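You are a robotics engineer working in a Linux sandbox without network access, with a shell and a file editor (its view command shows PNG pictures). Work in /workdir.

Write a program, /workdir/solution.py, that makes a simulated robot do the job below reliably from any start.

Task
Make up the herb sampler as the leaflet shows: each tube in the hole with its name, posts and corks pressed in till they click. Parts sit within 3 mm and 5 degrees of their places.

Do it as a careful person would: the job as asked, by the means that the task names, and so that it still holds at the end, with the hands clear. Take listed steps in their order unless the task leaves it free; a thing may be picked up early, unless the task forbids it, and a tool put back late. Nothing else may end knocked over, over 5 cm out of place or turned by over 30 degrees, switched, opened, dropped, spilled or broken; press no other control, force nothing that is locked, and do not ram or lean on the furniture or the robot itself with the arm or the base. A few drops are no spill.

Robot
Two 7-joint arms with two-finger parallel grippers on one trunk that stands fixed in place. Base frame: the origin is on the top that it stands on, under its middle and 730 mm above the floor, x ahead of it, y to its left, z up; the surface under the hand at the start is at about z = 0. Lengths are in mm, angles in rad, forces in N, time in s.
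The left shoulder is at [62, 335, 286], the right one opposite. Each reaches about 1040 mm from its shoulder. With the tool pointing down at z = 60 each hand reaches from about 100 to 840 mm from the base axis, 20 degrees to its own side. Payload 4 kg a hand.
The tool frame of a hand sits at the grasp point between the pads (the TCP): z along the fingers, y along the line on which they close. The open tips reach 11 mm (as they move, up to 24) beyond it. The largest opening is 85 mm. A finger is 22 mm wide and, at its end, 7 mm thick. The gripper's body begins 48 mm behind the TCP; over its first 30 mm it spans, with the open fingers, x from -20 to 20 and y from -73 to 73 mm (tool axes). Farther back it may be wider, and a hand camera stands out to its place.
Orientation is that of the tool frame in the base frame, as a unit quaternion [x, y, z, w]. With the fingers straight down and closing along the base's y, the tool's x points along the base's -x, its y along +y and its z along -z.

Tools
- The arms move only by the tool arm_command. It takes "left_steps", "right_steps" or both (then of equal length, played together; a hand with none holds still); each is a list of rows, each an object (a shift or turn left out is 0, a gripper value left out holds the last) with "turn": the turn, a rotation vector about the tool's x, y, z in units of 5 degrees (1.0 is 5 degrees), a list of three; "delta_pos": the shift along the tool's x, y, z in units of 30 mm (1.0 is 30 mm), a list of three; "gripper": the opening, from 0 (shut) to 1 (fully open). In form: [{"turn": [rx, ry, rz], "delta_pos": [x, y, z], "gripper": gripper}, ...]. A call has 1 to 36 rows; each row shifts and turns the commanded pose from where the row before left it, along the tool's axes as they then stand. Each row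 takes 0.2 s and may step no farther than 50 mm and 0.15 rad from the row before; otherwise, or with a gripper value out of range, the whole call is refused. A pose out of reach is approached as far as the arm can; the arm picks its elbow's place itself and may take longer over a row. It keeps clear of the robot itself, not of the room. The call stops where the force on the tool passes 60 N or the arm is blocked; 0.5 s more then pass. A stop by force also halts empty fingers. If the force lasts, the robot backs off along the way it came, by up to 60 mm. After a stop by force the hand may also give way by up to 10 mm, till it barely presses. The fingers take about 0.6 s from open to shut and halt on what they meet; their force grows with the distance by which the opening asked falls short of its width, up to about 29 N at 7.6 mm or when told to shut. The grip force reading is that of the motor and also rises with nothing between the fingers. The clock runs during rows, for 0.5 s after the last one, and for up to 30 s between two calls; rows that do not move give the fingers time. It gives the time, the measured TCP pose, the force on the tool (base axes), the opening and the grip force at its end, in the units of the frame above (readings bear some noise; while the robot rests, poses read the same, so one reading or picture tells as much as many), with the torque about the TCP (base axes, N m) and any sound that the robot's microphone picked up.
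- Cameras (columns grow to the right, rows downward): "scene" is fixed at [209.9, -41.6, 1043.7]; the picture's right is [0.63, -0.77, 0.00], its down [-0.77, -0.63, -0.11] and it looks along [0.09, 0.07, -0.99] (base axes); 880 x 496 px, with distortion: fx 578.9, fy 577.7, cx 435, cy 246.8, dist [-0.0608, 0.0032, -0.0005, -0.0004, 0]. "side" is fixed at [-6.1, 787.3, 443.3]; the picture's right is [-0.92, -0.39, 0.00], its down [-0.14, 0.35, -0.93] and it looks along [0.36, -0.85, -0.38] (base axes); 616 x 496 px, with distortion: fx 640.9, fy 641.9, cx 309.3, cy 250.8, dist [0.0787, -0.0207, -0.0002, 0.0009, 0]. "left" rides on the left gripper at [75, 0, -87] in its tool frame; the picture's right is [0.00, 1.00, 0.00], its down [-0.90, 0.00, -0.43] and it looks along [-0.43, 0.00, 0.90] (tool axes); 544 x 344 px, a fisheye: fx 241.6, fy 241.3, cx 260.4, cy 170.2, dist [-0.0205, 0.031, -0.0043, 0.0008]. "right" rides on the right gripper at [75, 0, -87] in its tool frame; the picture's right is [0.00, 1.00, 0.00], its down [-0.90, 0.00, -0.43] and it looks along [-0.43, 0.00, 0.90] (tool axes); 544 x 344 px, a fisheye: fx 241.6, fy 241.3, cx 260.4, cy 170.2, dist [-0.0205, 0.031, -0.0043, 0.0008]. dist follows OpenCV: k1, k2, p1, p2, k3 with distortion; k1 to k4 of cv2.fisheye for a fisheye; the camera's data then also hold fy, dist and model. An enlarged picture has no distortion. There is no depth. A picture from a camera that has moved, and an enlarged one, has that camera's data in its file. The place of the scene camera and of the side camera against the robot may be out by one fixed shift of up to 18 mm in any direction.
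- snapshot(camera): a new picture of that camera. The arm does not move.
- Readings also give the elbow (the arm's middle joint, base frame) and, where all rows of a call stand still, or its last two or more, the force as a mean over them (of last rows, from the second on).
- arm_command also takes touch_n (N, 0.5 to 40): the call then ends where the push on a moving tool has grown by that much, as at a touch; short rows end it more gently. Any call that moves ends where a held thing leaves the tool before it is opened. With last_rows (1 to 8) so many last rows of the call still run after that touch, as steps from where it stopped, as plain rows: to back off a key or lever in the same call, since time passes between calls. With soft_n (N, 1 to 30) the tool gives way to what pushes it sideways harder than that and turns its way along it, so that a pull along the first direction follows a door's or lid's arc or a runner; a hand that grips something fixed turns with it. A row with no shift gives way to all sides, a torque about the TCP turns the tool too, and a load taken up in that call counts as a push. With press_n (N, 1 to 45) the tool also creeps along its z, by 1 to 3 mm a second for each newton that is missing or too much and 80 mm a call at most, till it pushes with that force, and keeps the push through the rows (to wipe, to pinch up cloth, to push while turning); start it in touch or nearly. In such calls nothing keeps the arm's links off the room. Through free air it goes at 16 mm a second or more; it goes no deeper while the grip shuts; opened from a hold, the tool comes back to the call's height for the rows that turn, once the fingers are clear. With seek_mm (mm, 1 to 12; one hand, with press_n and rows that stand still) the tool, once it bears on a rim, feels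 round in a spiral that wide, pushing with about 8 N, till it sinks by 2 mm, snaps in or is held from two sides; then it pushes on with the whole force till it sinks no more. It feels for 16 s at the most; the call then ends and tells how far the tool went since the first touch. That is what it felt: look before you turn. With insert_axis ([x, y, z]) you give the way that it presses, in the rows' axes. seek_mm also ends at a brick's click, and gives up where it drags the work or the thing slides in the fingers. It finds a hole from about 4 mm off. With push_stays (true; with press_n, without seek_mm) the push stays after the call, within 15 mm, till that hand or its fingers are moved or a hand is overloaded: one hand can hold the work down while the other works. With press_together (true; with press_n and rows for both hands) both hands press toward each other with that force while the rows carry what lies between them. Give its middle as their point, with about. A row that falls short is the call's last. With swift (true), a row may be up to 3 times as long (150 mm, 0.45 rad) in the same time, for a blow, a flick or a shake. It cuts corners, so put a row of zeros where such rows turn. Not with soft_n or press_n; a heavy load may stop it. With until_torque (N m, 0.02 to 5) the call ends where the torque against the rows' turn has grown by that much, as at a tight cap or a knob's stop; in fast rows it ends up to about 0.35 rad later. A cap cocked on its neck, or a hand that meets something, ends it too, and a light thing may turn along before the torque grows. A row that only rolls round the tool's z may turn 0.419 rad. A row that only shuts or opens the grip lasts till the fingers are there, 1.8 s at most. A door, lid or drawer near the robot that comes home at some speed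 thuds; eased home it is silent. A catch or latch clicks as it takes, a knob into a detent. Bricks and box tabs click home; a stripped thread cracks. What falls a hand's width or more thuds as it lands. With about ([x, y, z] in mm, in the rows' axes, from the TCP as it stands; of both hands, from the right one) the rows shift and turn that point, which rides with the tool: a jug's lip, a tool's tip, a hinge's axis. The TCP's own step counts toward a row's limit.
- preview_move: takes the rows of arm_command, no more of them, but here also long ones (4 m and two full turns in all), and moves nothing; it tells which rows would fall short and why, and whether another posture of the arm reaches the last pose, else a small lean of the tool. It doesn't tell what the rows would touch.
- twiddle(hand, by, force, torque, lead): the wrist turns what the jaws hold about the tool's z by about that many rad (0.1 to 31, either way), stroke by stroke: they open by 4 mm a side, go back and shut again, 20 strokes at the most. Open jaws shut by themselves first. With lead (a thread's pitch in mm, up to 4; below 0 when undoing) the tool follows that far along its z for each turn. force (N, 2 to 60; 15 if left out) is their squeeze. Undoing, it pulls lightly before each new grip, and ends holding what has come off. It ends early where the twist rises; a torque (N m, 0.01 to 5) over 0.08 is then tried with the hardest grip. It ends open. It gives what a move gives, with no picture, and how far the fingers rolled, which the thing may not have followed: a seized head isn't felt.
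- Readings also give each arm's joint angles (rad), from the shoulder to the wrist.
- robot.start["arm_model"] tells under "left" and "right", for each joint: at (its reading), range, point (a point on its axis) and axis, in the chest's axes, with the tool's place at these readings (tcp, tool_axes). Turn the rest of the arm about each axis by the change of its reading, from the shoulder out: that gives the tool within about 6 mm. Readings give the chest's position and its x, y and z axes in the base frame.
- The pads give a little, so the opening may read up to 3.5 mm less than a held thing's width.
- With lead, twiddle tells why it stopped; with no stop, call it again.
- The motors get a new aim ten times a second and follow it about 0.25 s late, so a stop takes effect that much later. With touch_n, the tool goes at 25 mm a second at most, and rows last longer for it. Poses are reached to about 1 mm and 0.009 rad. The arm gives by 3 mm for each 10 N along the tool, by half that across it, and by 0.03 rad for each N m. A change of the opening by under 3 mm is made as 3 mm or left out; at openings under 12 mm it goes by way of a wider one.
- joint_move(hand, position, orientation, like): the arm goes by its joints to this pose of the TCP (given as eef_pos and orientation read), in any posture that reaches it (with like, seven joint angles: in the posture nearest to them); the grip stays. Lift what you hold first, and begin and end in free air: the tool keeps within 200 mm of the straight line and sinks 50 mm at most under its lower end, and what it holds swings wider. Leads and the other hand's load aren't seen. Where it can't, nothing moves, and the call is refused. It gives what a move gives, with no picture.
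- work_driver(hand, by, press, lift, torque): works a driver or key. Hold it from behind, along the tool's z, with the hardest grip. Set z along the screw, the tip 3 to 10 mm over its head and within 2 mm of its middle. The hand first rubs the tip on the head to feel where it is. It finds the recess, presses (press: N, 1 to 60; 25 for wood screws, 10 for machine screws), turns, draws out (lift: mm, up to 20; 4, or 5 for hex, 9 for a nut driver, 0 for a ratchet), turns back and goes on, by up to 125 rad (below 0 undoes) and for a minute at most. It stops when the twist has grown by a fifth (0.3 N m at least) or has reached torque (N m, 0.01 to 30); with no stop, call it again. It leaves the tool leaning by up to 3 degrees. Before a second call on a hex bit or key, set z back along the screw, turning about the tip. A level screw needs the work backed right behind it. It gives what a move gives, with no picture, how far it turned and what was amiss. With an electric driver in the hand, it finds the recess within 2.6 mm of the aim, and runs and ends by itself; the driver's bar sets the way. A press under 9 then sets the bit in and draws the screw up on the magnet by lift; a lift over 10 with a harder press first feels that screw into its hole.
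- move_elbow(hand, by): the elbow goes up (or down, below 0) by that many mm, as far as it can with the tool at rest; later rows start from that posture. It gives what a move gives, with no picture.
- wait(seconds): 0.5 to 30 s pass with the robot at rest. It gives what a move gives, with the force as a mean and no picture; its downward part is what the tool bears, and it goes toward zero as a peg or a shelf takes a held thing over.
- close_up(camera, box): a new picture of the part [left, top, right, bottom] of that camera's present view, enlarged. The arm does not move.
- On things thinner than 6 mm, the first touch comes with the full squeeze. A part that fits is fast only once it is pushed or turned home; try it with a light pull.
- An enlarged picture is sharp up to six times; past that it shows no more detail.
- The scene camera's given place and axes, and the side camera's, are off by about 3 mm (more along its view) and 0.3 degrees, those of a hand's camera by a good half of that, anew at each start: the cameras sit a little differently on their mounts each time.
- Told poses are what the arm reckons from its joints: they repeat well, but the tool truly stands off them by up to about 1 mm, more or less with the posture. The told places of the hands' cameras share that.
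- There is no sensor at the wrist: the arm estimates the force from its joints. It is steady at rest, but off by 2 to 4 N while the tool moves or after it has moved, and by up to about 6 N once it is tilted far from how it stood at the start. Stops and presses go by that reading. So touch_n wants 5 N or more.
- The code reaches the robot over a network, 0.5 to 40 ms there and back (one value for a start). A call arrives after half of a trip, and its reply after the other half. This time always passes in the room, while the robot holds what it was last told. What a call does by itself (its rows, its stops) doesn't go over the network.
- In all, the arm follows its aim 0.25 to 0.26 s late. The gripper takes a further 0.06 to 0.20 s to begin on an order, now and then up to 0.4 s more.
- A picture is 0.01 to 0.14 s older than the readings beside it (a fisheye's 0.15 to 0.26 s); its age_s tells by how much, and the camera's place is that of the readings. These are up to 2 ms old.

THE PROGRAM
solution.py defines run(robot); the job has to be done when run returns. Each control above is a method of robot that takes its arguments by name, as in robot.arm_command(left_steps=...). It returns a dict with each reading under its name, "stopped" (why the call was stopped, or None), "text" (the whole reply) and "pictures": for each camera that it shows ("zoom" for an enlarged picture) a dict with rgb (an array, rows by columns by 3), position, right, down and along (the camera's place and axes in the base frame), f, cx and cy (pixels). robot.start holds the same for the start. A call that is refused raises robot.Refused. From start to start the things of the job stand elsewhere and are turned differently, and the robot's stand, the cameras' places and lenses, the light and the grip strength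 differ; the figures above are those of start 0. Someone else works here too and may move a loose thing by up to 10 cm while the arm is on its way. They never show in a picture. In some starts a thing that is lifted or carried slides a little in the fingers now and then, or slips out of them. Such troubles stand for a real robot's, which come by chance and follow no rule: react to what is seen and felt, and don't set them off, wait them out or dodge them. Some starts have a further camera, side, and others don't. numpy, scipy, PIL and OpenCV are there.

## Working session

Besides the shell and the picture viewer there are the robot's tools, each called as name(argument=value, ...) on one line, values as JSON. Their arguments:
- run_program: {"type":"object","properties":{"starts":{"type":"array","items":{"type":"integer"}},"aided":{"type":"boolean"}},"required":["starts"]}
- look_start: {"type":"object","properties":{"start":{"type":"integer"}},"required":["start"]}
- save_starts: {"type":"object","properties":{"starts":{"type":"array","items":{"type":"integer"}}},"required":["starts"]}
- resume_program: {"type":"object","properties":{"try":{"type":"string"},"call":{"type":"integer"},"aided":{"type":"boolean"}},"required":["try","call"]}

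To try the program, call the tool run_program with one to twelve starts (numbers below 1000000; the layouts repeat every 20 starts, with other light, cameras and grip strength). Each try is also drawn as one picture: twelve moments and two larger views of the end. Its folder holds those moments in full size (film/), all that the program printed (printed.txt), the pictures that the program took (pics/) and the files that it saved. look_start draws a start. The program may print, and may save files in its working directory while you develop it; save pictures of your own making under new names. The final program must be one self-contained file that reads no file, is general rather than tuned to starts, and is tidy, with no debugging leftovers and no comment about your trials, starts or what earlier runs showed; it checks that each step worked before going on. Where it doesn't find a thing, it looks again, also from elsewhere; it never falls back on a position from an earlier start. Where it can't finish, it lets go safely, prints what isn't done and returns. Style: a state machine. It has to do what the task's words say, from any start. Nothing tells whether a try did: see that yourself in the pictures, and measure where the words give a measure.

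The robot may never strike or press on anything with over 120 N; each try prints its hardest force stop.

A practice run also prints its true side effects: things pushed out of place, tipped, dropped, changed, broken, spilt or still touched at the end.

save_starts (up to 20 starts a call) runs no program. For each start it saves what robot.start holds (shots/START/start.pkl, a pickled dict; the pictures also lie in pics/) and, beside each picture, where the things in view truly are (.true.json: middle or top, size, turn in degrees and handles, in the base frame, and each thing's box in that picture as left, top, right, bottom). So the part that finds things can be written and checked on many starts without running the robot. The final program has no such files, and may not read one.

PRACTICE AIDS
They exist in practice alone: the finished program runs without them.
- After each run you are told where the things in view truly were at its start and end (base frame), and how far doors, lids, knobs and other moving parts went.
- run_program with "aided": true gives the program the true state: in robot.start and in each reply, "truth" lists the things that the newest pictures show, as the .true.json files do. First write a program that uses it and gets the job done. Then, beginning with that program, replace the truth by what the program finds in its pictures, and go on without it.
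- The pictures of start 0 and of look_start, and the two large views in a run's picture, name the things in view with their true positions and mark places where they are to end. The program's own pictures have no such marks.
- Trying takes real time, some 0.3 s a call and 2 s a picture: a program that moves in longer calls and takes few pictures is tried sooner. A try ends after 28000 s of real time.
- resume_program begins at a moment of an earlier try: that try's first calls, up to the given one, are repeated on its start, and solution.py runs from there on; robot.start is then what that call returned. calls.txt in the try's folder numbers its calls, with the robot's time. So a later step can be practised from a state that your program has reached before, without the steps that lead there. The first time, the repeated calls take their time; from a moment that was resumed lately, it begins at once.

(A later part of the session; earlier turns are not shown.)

resume_program(try="037_start312", call=163)

```text
start 312: the program ran to its end; ended at 226 s after 14 calls; force stops 0; side effects: sampler post1 is still touched; picture: runs/046_start312/film.png
truly, at the start (base frame, mm): rack rail middle [390.0, -60.0, 16.0], turned -90.0 degrees; mint tube middle [330.0, 140.0, 68.0], turned -120.0 degrees; camomile tube middle [260.0, 260.0, 68.0], turned -105.0 degrees; hibiscus tube middle [330.0, 200.0, 68.0], turned -90.0 degrees; lavender tube middle [260.0, 200.0, 68.0], turned -75.0 degrees; marigold tube middle [260.0, 140.0, 68.0], turned -60.0 degrees; rack post middle [372.0, -224.0, 19.0], turned -171.0 degrees; rack post middle [250.0, -350.0, 19.0], turned 159.0 degrees; cork stopper middle [500.0, -395.0, 13.0], turned -89.0 degrees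; cork stopper middle [277.0, -225.0, 23.0], turned -165.0 degrees; cork stopper middle [392.0, -415.0, 23.0], turned 10.0 degrees; cork stopper middle [320.0, -260.0, 23.0], turned -90.0 degrees; cork stopper middle [335.0, -347.0, 23.0], turned 94.0 degrees; herb sampler leaflet middle [602.0, -119.0, 133.0], turned -92.0 degrees; sampler board middle [330.0, -60.0, 19.0], turned -90.0 degrees; rack base middle [270.0, -60.0, 21.0], turned -90.0 degrees
truly, at the end (base frame, mm): rack rail middle [390.0, -60.0, 16.0], turned -90.0 degrees; mint tube middle [330.0, 140.0, 68.0], turned -120.0 degrees; camomile tube middle [260.0, 260.0, 68.0], turned -105.0 degrees; hibiscus tube middle [330.0, 200.0, 68.0], turned -90.0 degrees; lavender tube middle [260.0, 200.0, 68.0], turned -75.0 degrees; marigold tube middle [260.0, 140.0, 68.0], turned -60.0 degrees; rack post middle [271.0, -178.0, 56.0], turned -41.0 degrees; rack post middle [301.0, 100.0, 305.0], turned -46.0 degrees; cork stopper middle [500.0, -395.0, 13.0], turned -89.0 degrees; cork stopper middle [277.0, -225.0, 23.0], turned -165.0 degrees; cork stopper middle [392.0, -415.0, 23.0], turned 10.0 degrees; cork stopper middle [320.0, -260.0, 23.0], turned -90.0 degrees; cork stopper middle [335.0, -347.0, 23.0], turned 94.0 degrees; rack base middle [270.0, -60.0, 21.0], turned -90.0 degrees; sampler board middle [330.0, -60.0, 19.0], turned -90.0 degrees; herb sampler leaflet middle [602.0, -119.0, 133.0], turned -92.0 degrees
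same sign 0.3 ok [ 1.77 -0.13  2.1   1.72  0.11  1.36  0.83] [379. 460. 329.]
  back ok [ 1.99 -0.1   2.36  1.72  0.07  1.35  0.88] [380. 459. 329.]
same sign 0.6 ok [ 1.6  -0.2   1.83  1.72  0.19  1.37  0.72] [379. 460. 329.]
  back ok [ 2.01 -0.1   2.38  1.71  0.07  1.36  0.88] [380. 460. 329.]
same sign 1.0 ok [ 1.55 -0.29  1.67  1.72  0.29  1.4   0.59] [380. 460. 329.]
  back ok [ 1.99 -0.1   2.36  1.71  0.08  1.36  0.88] [380. 459. 329.]
shift [0, 0, -60] refused it found no way there; nothing moved
shift [60, 0, 0] refused it found no way there; nothing moved
shift [-20, 0, 0] refused it found no way there; nothing moved
shift [0, -100, 0] refused it found no way there; nothing moved
shift [100, 100, 0] refused it found no way there; nothing moved
shift [0, 0, 100] refused it found no way there; nothing moved
shift [100, 0, 100] refused it found no way there; nothing moved
no like ok [ 2.03  0.4   1.76  1.75 -0.39  1.48  0.31] [300. 100. 330.]
```

```bash
cd /workdir; wc -l src/*.py; cat dev/build.sh; cat src/a_geometry.py
```

```text
  287 src/a_geometry.py
  254 src/b_vision.py
  476 src/c_arm.py
  218 src/d_survey.py
  192 src/e_plan.py
  506 src/f_job.py
 1933 total
#!/bin/bash
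cd /workdir; if [ "$1" = final ]; then cat src/[a-z]_*.py > solution.py; else cat src/[a-z]_*.py dev/debug.py > solution.py; fi; python3 -m py_compile solution.py && (python3 -m pyflakes solution.py 2>/dev/null; wc -l solution.py)
"""Make up the herb sampler in the leaflet's order: posts, rail, tubes, corks.

The parts are found and measured by matching their outlines in enlarged pictures. A planner
picks the hand, the grasp and the way, and puts a part down to take it anew where one grasp
can't bring it into its place. The class Job at the end is the state machine.
Lengths are in mm; angles are in degrees unless they are joint angles or rotation vectors.
"""
import itertools
from dataclasses import dataclass, replace

import cv2
import numpy as np
from scipy.optimize import least_squares, linear_sum_assignment
from scipy.spatial.transform import Rotation

X, Y, UP = np.eye(3)


class Trouble(Exception):
    """A step did not work."""


# ---------------------------------------------------------------- geometry

def norm(v):
    return np.linalg.norm(v, axis=-1)


def unit(v):
    v = np.asarray(v, float)
    return v / np.maximum(norm(v), 1e-9)[..., None]


def ramp(x):
    """A cost that sets in softly above zero."""
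    return np.maximum(x, 0) ** 2


def rotation(vector):
    return cv2.Rodrigues(np.asarray(vector, float))[0]


def rotation_vector(R):
    return Rotation.from_matrix(R).as_rotvec()


def heading(yaw):
    return np.array([np.cos(np.radians(yaw)), np.sin(np.radians(yaw)), 0.0])


def azimuth(v):
    return np.degrees(np.arctan2(v[1], v[0]))


def wrap(angle):
    return (angle + 180) % 360 - 180


def leaning(yaw, pitch=0.0):
    """Axes whose z leans from the vertical toward the heading yaw."""
    return rotation(np.radians(yaw) * UP) @ rotation([0, np.radians(pitch), 0])


class Pose:
    """A place p with axes R."""

    def __init__(self, p=(0, 0, 0), R=np.eye(3)):
        self.p, self.R = np.array(p, float), R

    def __matmul__(self, other):
        return Pose(self.world(other.p), self.R @ other.R)

    def world(self, points):
        return np.asarray(points) @ self.R.T + self.p

    def local(self, points):
        return (points - self.p) @ self.R

    def inverse(self):
        return Pose(-self.p @ self.R, self.R.T)

    def moved(self, shift, turn=(0, 0, 0)):
        """Shifted, and turned about its own place, in the outer axes."""
        return Pose(self.p + shift, rotation(turn) @ self.R)

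    def apart(self, other):
        return norm(self.p - other.p), np.degrees(norm(rotation_vector(self.R.T @ other.R)))

    @property
    def axis(self):
        return self.R[:, 2]


# ---------------------------------------------------------------- shapes

def circle(centre, radius, step):
    """Points and tangents of a level circle."""
    angle = np.linspace(0, 2 * np.pi, 2 * max(5, round(np.pi * radius / step)), endpoint=False)
    out = np.c_[np.cos(angle), np.sin(angle), 0 * angle]
    return np.asarray(centre) + radius * out, np.c_[-out[:, 1], out[:, 0], out[:, 2]]


def line(a, b, step):
    a, b = np.asarray(a, float), np.asarray(b, float)
    count = max(1, round(norm(b - a) / step))
    return a + np.outer((np.arange(count) + 0.5) / count, b - a), np.tile(unit(b - a), (count, 1))


def edge_rows(points, tangents, weight):
    """Outline samples as rows of place, tangent and weight."""
    return np.c_[points, tangents, np.broadcast_to(weight, len(points))]


class Turned:
    """A solid of revolution: its profile of (radius, height) from bottom to top, and circles
    (radius, height) that show on its top."""

    def __init__(self, name, profile, marks=()):
        self.name, self.profile, self.marks = name, np.array(profile, float), marks
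        self.radius, self.top = self.profile.max(0)
        self.size = np.hypot(self.radius, self.top)
        self.sides = np.diff(self.profile, axis=0)
        self.normals = unit(self.sides[:, ::-1] * [1, -1])
        heights = np.linspace(-1, 1, 2 + int(self.top / 4)) * (self.top - 5)
        self.balls = np.c_[np.outer(heights, UP), self.radius_at(heights)]

    def height(self, pitch):
        """How high its middle is when it rests with its axis leaning by pitch."""
        return (self.profile @ [abs(np.sin(np.radians(pitch))), -np.cos(np.radians(pitch))]).max()

    def radius_at(self, z):
        return np.interp(z, self.profile[:, 1], self.profile[:, 0], left=-1, right=-1)

    def distance(self, points):
        r, z = np.hypot(points[..., 0], points[..., 1]), points[..., 2]
        offset = np.stack([r, z], -1)[..., None, :] - self.profile[:-1]
        share = np.clip((offset * self.sides).sum(-1) / (self.sides ** 2).sum(-1), 0, 1)
        gap = norm(offset - share[..., None] * self.sides).min(-1)
        return np.where(r < self.radius_at(z), -gap, gap)

    def flanks(self, eye, low, high, step):
        """The two lines along which the eye grazes the side between two profile points."""
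        nr, nz = unit([high[1] - low[1], low[0] - high[0]])
        cosine = (nr * low[0] + nz * (low[1] - eye[2])) / (nr * norm(eye[:2]) + 1e-9)
        for sign in (-1, 1) if abs(cosine) < 1 else ():
            out = heading(azimuth(eye) + sign * np.degrees(np.arccos(cosine)))
            yield line(low[0] * out + low[1] * UP, high[0] * out + high[1] * UP, step)

    def outline(self, eye, step):
        rows = [edge_rows(*circle(z * UP, r, step), 0.7) for r, z in self.marks]
        for k, (r, z) in enumerate(self.profile[1:-1]):
            points, tangents = circle(z * UP, r, step)
            sight = unit(eye - points)
            sight = np.c_[(sight[:, :2] * points[:, :2]).sum(1) / r, sight[:, 2]]
            below, above = (sight @ self.normals[k:k + 2].T > 0).T
            crease = 0.5 * (1 - self.normals[k] @ self.normals[k + 1])
            rows.append(edge_rows(points, tangents, (below ^ above) + crease * (below & above)))
        for low, high in zip(self.profile, self.profile[1:]):
            if high[1] - low[1] > 2:
                rows += [edge_rows(*flank, 1) for flank in self.flanks(eye, low, high, step)]
        rows = np.vstack(rows)
        rows = rows[rows[:, 6] > 0]
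        rays = rows[:, :3] + np.geomspace(0.7, 2 * self.size, 14)[:, None, None] * unit(
            eye - rows[:, :3])
        inside = np.hypot(rays[..., 0], rays[..., 1]) < self.radius_at(rays[..., 2]) - 0.1
        return rows[~inside.any(0)]


class Tube(Turned):
    """A glass tube; what shows best is its coloured band and the herbs in it."""
    BAND, BAND_RADIUS, HERBS, HERB_RADIUS = (17.0, 37.0), 12.7, 37.3, 10.8
    CORE = np.vstack([circle(z * UP, 6, 4)[0] for z in (-15, 0, 15, 25, 35)])

    def __init__(self):
        super().__init__('tube', [(0, -57.5), (12.5, -57.5), (12.5, 57.5), (0, 57.5)])

    def outline(self, eye, step):
        r, band, rows = self.radius, self.BAND_RADIUS, []
        for radius, z, weight, all_round in (
                (band, self.BAND[0], 1, False), (band, self.BAND[1], 1, False),
                (self.HERB_RADIUS, self.HERBS, 1, eye[2] > self.HERBS),
                (r, self.top, 0.4, True), (r, -self.top, 0.3, False)):
            points, tangents = circle(z * UP, radius, step)
            front = ((eye - points)[:, :2] * points[:, :2]).sum(1) > 0
            rows.append(edge_rows(points, tangents, weight)[front | all_round])
        levels = (-self.top, *self.BAND, self.top)
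        for low, high, radius, weight in zip(levels, levels[1:], (r, band, r), (0.4, 1, 0.4)):
            rows += [edge_rows(*flank, weight)
                     for flank in self.flanks(eye, (radius, low), (radius, high), step)]
        return np.vstack(rows)

    def colour_spots(self, eye):
        """Places on the band that face the eye."""
        return np.array([self.radius * heading(azimuth(eye) + turn) + z * UP
                         for turn in range(-50, 51, 10)
                         for z in np.linspace(self.BAND[0] + 3, self.BAND[1] - 3, 5)])


class Plate:
    """A flat box, with circles (x, y, height over the top, radius) that show on it."""

    def __init__(self, name, size, marks=(), corner=0.0):
        self.name, self.half, self.marks, self.corner = name, np.array(size) / 2, marks, corner
        self.radius, self.top, self.size = self.half[1], self.half[2], norm(self.half)
        ball = max(self.top, self.radius / 5)
        spread = [np.linspace(ball - h, h - ball, 1 + int(h / ball)) for h in self.half[:2]]
        self.balls = np.array([(x, y, 0, ball) for x, y in itertools.product(*spread)])

    def height(self, pitch):
        return self.top

    def distance(self, points):
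        out = np.abs(points) - self.half
        return norm(np.maximum(out, 0)) + np.minimum(out.max(-1), 0)

    def outline(self, eye, step):
        top = np.copysign(self.top, eye[2]) * UP
        rows = [edge_rows(*circle(top + place, r, min(step, r / 2)), 1) for *place, r in self.marks]
        for k, sign in itertools.product((0, 1), (-1, 1)):
            middle = sign * self.half[k] * np.eye(3)[k]
            reach = (self.half[1 - k] - self.corner) * np.eye(3)[1 - k]
            points, tangents = line(middle - reach, middle + reach, 1.5 * step)
            shows = sign * eye[k] - self.half[k] > 0.1 * abs(eye[2])
            rows.append(edge_rows(points + top, tangents, 0.5 if shows else 1))
            if shows:
                rows.append(edge_rows(points - top, tangents, 0.5))
        return np.vstack(rows)


TUBE_HOLES = (-84, -42, 0, 42, 84)
POST_HOLES = (-118, 118)
LABEL_ROW = -24
CUP_PLACES = ((200, 0), (260, 0), (200, 70), (260, 70), (320, 70))
RING_PLACES = ((-200, -70), (-260, -70))
BOARD = Plate('board', (720, 240, 10), [(*place, 28, 19.5) for place in CUP_PLACES] +
              [(*place, 10, r) for place in RING_PLACES for r in (5.75, 11.5)])
BASE = Plate('base', (270, 64, 22),
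             [(x, 0, 0, 13.3) for x in TUBE_HOLES] + [(x, 0, 0, 5.2) for x in POST_HOLES], 4)
RAIL = Plate('rail', (270, 42, 12),
             [(x, 0, 0, 13.3) for x in TUBE_HOLES] + [(x, 0, 0, 5.7) for x in POST_HOLES], 4)
LEAFLET = Plate('leaflet', (420, 300, 2))
POST = Turned('post', [(0, -35), (3.8, -35), (5, -33.8), (5, -24), (9, -24), (9, 24), (5, 24),
                       (5, 33.8), (3.8, 35), (0, 35)])
CORK = Turned('cork', [(0, -13), (8.2, -13), (10, -11), (10, -0.5), (13.94, -0.5), (13.94, 11),
                       (12.5, 13), (0, 13)])
TUBE = Tube()
CUP = Turned('cup', [(0, -14), (19.5, -14), (19.5, 14), (0, 14)], [(13.5, 14)])
RING = Turned('ring', [(0, -5), (11.5, -5), (11.5, 5), (0, 5)], [(5.75, 5)])
BOARD_TOP = 2 * BOARD.top

# The parts in the leaflet's order, with their middles (x, z) in the axes of the base.
SEATS = {POST: [(x, 35.0) for x in POST_HOLES], RAIL: [(0, 65.0)],
         TUBE: [(x, 57.0) for x in TUBE_HOLES], CORK: [(x, 115.5) for x in TUBE_HOLES]}


@dataclass(eq=False)
class Thing:
    shape: object
    pose: Pose
    score: float = 0.0          # how well its outline matched when last seen
    hues: object = 0.0          # of a tube: how much its colour speaks against each label
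    herb: int = None            # of a tube: the number of the label that it belongs to
    top_known: bool = True      # of a post: whether its axis is known to point to its top
    seat: int = None            # the number of the place in the rack where it is
    done: bool = False
    former: tuple = ()          # the poses from which it has been taken up

    def at(self, pose):
        return replace(self, pose=pose)

    @property
    def is_fallen(self):
        return self.shape is TUBE and self.pose.axis[2] < 0.999

    def is_end_on(self, eye):
        """Whether it is a fallen tube seen from its end, where it looks like any round thing."""
        return self.is_fallen and abs(unit(self.pose.local(eye))[2]) > 0.94

    def distance(self, points):
        return self.shape.distance(self.pose.local(points))

    def balls(self):
        return np.c_[self.pose.world(self.shape.balls[:, :3]), self.shape.balls[:, 3]]

    def outline(self, eye, step):
        rows = self.shape.outline(self.pose.local(eye), step)
        return self.pose.world(rows[:, :3]), rows[:, 3:6] @ self.pose.R.T, rows[:, 6]
```

```bash
cd /workdir; cat src/b_vision.py
```

```text
# ---------------------------------------------------------------- seeing

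COLOUR_AXES = np.array([[0.3, 0.5, 0.2], [2.4, -2.4, 0.0], [0.9, 0.9, -1.8]], np.float32)
LINEAR_LIGHT = (np.arange(256, dtype=np.float32) / 255) ** np.float32(2.2)
FAINT_EDGE = 0.13
STRIP = 96      # rows of cells that are worked on at a time, to save memory
NO_BALLS = np.zeros((0, 4))


def sample(image, pixels):
    pixels = pixels.astype(np.float32)
    return cv2.remap(image, pixels[..., 0], pixels[..., 1], cv2.INTER_LINEAR)


def edge_tensor(rgb, blur):
    """The products xx, xy, yy of the colour gradient, and what they come to at a faint edge."""
    image = cv2.GaussianBlur(cv2.transform(cv2.LUT(rgb, LINEAR_LIGHT), COLOUR_AXES), (0, 0), blur)
    gx, gy = (cv2.Sobel(image, cv2.CV_32F, *order, scale=2.5 * blur / 8)
              for order in ((1, 0), (0, 1)))
    faint = FAINT_EDGE * (image[..., 0] + 0.012)
    return np.dstack([(gx * gx).sum(2), (gx * gy).sum(2), (gy * gy).sum(2), faint * faint])


def edge_across(tensor, nx, ny):
    """The contrast across a direction, and from 0 to 1 how surely an edge runs square to it."""
    xx, xy, yy, faint = np.moveaxis(tensor, -1, 0)
    across = np.maximum(nx * nx * xx + 2 * nx * ny * xy + ny * ny * yy, 0)
    share = across / (xx + yy + 1e-12)
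    return np.sqrt(across), across / (across + faint + 1e-12) * share * share * share


class View:
    """A picture and its camera. fix corrects the camera's told pose; blockers are balls
    (x, y, z, radius) that hide what lies behind them."""

    def __init__(self, picture, fix=Pose(), blockers=NO_BALLS):
        self.picture, self.blockers = picture, blockers
        self.rgb = np.ascontiguousarray(picture['rgb'], np.uint8)
        axes = np.array([picture[name] for name in ('right', 'down', 'along')], float).T
        self.pose = fix @ Pose(picture['position'], axes)
        self.size = np.array(self.rgb.shape[1::-1])
        self.tensor = None

    def project(self, points):
        data = self.picture
        x, y, z = np.moveaxis(self.pose.local(points), -1, 0)
        if data.get('model') == 'fisheye':
            off_axis = np.hypot(x, y) + 1e-9
            angle = np.arctan2(off_axis, z)
            gain = angle * np.polyval(np.r_[data['dist'][::-1], 1], angle ** 2) / off_axis
        else:
            gain = 1 / np.maximum(z, 1)
            if data.get('dist') is not None:
                gain = gain * np.polyval([*data['dist'][1::-1], 1], (x * x + y * y) * gain ** 2)
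        return np.stack([x * gain * data['f'] + data['cx'],
                         y * gain * data.get('fy', data['f']) + data['cy']], -1)

    def pixel(self, point):
        """How many mm a pixel spans at a point."""
        return norm(point - self.pose.p) / self.picture['f']

    def holds(self, pixels):
        u, v = np.moveaxis(pixels, -1, 0)
        return (u > 3) & (v > 3) & (u < self.size[0] - 4) & (v < self.size[1] - 4)

    def covers(self, points):
        return self.holds(self.project(points))

    def shows(self, points, blockers=NO_BALLS):
        balls = np.vstack([self.blockers, blockers])
        rays, centres = points - self.pose.p, balls[:, :3] - self.pose.p
        along = unit(rays) @ centres.T
        depth = balls[:, 3] ** 2 - (centres ** 2).sum(1) + along ** 2
        hidden = (depth > 0) & (along > 0) & (along < norm(rays)[:, None])
        return self.covers(points) & ~hidden.any(1)

    def colours(self, points):
        return sample(self.rgb, self.project(points)[None])[0].astype(float)

    def edges_near(self, points, tangents, reach):
        """For each outline point its normal in the picture, and the offsets (in pixels) and
        strengths of the edges that cross that normal."""
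        if self.tensor is None:
            self.tensor = edge_tensor(self.rgb, 1.1)
        pixels = self.project(points)
        normals = unit(self.project(points + 0.1 * tangents) - pixels)[:, ::-1] * [1, -1]
        offsets = np.arange(-np.ceil(reach) - 2, np.ceil(reach) + 3)
        strip = sample(self.tensor, pixels[:, None] + offsets[:, None] * normals[:, None])
        contrast, sure = edge_across(strip, normals[:, :1], normals[:, 1:])
        before, here, after = contrast[:, :-2], contrast[:, 1:-1], contrast[:, 2:]
        peak = (here > before) & (here >= after)
        shift = 0.5 * (after - before) / np.maximum(2 * here - before - after, 1e-12)
        return normals, offsets[1:-1] + peak * shift, peak * sure[:, 1:-1]


def enlarged(robot, camera, lens, points, margin):
    """A close-up of the part of a camera's present view, lens, that holds the points."""
    points = np.reshape(points, (-1, 3))
    pixels = np.clip(lens.project(points), 0, lens.size)
    border = max(margin / lens.pixel(points.mean(0)), 4)
    low = np.maximum(pixels.min(0) - border, 0)
    high = np.minimum(pixels.max(0) + border, lens.size)
    return robot.close_up(camera=camera, box=[int(v) for v in (*low, *high)])['pictures']['zoom']


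def search(view, templates, low, high, cell, least, count):
    """Slide things that stand at x = y = 0 over an area of the table and return the best hits."""
    eye, level = view.pose.p, np.mean([t.pose.p[2] for t in templates])
    outlines = [t.outline(eye - [*(low + high) / 2, 0], 4 * cell)[0] for t in templates]
    relief = max(np.abs(points[:, 2] - level).max() for points in outlines)
    if eye[2] - level < relief + 20:
        return []
    slant = norm(np.maximum(abs(low - eye[:2]), abs(high - eye[:2]))) / (eye[2] - level)
    radius = max(norm(points[:, :2]).max() for points in outlines)
    rim = int((radius + relief * min(2.4 * slant, 5)) / cell) + 4
    cells = np.ceil((high - low) / cell).astype(int)
    maps = edge_maps(view, low - rim * cell, cells + 2 * rim, cell, level)
    window = int(max(24 / cell, 2 * (eye[2] - level) / relief))
    best, which = np.zeros(cells, np.float32), np.zeros(cells, int)
    for xs, ys in itertools.product(*(np.array_split(np.arange(n), -(-n // window))
                                      for n in cells)):
        anchor = np.r_[low + cell * np.array([xs.mean(), ys.mean()]), 0]
        area = np.s_[xs[0]:xs[-1] + 1, ys[0]:ys[-1] + 1]
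        for number, template in enumerate(templates):
            if template.is_end_on(eye - anchor):
                continue
            spots, bins, weights = flat_outline(template, eye - anchor, level, 3 * cell)
            corners = np.clip(np.round(spots / cell).astype(int), -rim, rim) + rim + [xs[0], ys[0]]
            total = np.zeros((len(xs), len(ys)), np.float32)
            for (i, j), k, weight in zip(corners, bins, weights / weights.sum()):
                cv2.scaleAdd(maps[k, i:i + len(xs), j:j + len(ys)], weight, total, total)
            which[area][total > best[area]] = number
            best[area] = np.maximum(best[area], total)
    peaks = np.argwhere((best >= cv2.dilate(best, np.ones((9, 9)))) & (best > least))
    hits = []
    for i, j in sorted(peaks, key=lambda peak: -best[tuple(peak)])[:count]:
        template = templates[which[i, j]]
        hits.append(template.at(template.pose.moved(np.r_[low + cell * np.array([i, j]), 0])))
    return hits


def edge_maps(view, low, cells, cell, level):
    """The picture laid onto a level plane: how sure an edge is in each of eight directions."""
    fine = int(np.clip(round(cell / view.pixel(np.r_[low + cells * cell / 2, level])), 2, 4))
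    maps = np.zeros((8, *cells), np.float32)
    for first in range(0, cells[0], STRIP):
        count = min(STRIP, cells[0] - first)
        xs = low[0] + cell * np.arange(first - 6, first + count + 6)
        plane = np.dstack(np.broadcast_arrays(xs[:, None], low[1] + cell * np.arange(cells[1]),
                                              level))
        pixels = cv2.resize(view.project(plane).astype(np.float32), None, fx=fine, fy=fine)
        inside = cv2.erode(view.holds(pixels).astype(np.uint8), np.ones((7, 7)))
        tensor = edge_tensor(sample(view.rgb, pixels), 1.0) * inside[..., None]
        for k, angle in enumerate(np.arange(8, dtype=np.float32) * np.float32(np.pi / 8)):
            sure = edge_across(tensor, np.cos(angle), -np.sin(angle))[1]
            sure = cv2.resize(cv2.dilate(sure, np.ones((3, 3))), plane.shape[1::-1],
                              interpolation=cv2.INTER_AREA)
            maps[k, first:first + count] = cv2.GaussianBlur(sure, (0, 0), 0.6)[6:-6]
    return maps


def flat_outline(thing, eye, level, step):
    """A thing's outline as the eye throws it onto a level plane, with each piece's direction."""
    points, tangents, weights = thing.outline(eye, step)
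    spots, ahead = ((eye + (p - eye) * (eye[2] - level) / (eye[2] - p[:, 2:]))[:, :2]
                    for p in (points, points + 0.1 * tangents))
    bins = np.round(np.arctan2(*(ahead - spots).T[::-1]) / (np.pi / 8)).astype(int) % 8
    return spots, bins, weights


def freedoms(shifts=(), turns=()):
    """The ways in which a thing may be off, as rows of shift and turn of the likely size."""
    return np.array([np.r_[v, 0, 0, 0] for v in shifts] +
                    [np.r_[0, 0, 0, np.radians(v)] for v in turns])


def fit(views, thing, ways, reach, blockers=NO_BALLS):
    """Move a thing along the given ways, by about reach at most, till its outline lies on the
    pictures' edges. Returns it with the share of its outline that matched as its score."""
    finest = max(0.12, 0.8 * min(view.pixel(thing.pose.p) for view in views))
    step = np.clip(thing.shape.size / 40, 0.8, 3.0)
    amounts, fitted = np.zeros(len(ways)), thing
    widths = np.geomspace(max(reach / 5, 2 * finest), finest, 4)
    for width in widths:
        wide = width == widths[0]
        parts = [edge_evidence(view, fitted, ways, step, 1.3 * reach if wide else 4 * width, width,
                               blockers) for view in views]
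        parts = [part for part in parts if part]
        if not parts:
            return replace(thing, score=0.0)
        change = best_guess(parts, len(ways)) if wide else np.zeros(len(ways))
        for _ in range(5):
            matrix, pull = np.eye(len(ways)), -amounts
            for slopes, offsets, strengths, weights in parts:
                near = strengths * np.exp(-0.5 * (offsets - (slopes @ change)[:, None]) ** 2)
                share = near * (0.3 * weights / (near.sum(1) + 0.1))[:, None]
                matrix = matrix + slopes.T @ (slopes * share.sum(1)[:, None])
                pull = pull + slopes.T @ (share * offsets).sum(1)
            change = np.linalg.solve(matrix, pull)
        amounts = amounts + change
        fitted = thing.at(thing.pose.moved(*np.split(amounts @ ways, 2)))
    matched = sum(weights @ (strengths * np.exp(-(offsets - (slopes @ change)[:, None]) ** 2 / 8))
                  .max(1) for slopes, offsets, strengths, weights in parts)
    fitted.score = matched / (sum(part[3].sum() for part in parts) + 8)
    return fitted


def edge_evidence(view, thing, ways, step, reach, width, blockers):
    """How each outline point moves with each way, and the edges near it, in units of width."""
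    points, tangents, weights = thing.outline(view.pose.p, step)
    seen = view.shows(points, blockers)
    if seen.sum() < 12:
        return None
    points, pixel = points[seen], view.pixel(thing.pose.p)
    normals, offsets, strengths = view.edges_near(points, tangents[seen], reach / pixel)
    motions = ways[:, None, :3] + np.cross(ways[:, None, 3:], points - thing.pose.p)
    slopes = ((view.project(points + 0.01 * motions) - view.project(points)) * normals).sum(2) * 100
    scale = min(pixel / width, 1.25)
    return slopes.T * scale, offsets * scale, strengths, weights[seen]


def best_guess(parts, size):
    """Of many guesses at how far a thing is off, the one that puts most outline on edges."""
    spread = np.linspace(0, 1.3, 1500)[:, None]
    guesses = spread * np.random.default_rng(0).normal(size=(len(spread), size))
    merit = -0.002 * (guesses ** 2).sum(1) * sum(part[3].sum() for part in parts)
    for slopes, offsets, strengths, weights in parts:
        span = int(2 * np.abs(offsets).max()) + 4
        grid = np.arange(-span, span + 1) / 2
        table = (strengths[:, None] * np.exp(-0.5 * (offsets[:, None] - grid[:, None]) ** 2)).max(2)
        index = np.clip(np.round(2 * guesses @ slopes.T).astype(int) + span, 0, 2 * span)
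        merit += table[np.arange(len(table)), index] @ weights
    return guesses[np.argmax(merit)]


def mount_error(tools, sightings):
    """How a hand camera sits off its told place, in the tool's axes, from where the base seemed
    to be at several tool poses."""
    ends = np.outer(POST_HOLES, (1, 0, 0)) + BASE.top * UP
    first = Pose([*sightings[0].p[:2], BOARD_TOP + BASE.top],
                 leaning(azimuth(sightings[0].R[:, 0])))

    def error(x):
        return Pose(x[:3], rotation(x[3:6]))

    def misfit(x):
        base = first.moved([x[6], x[7], 0], x[8] * UP).world(ends)
        gaps = [(tool @ error(x) @ tool.inverse() @ seen).world(ends) - base
                for tool, seen in zip(tools, sightings)]
        return np.r_[np.ravel(gaps) / 0.25, x[:3] / 4, x[3:6] / 0.004]

    return error(least_squares(misfit, np.zeros(9)).x)
```

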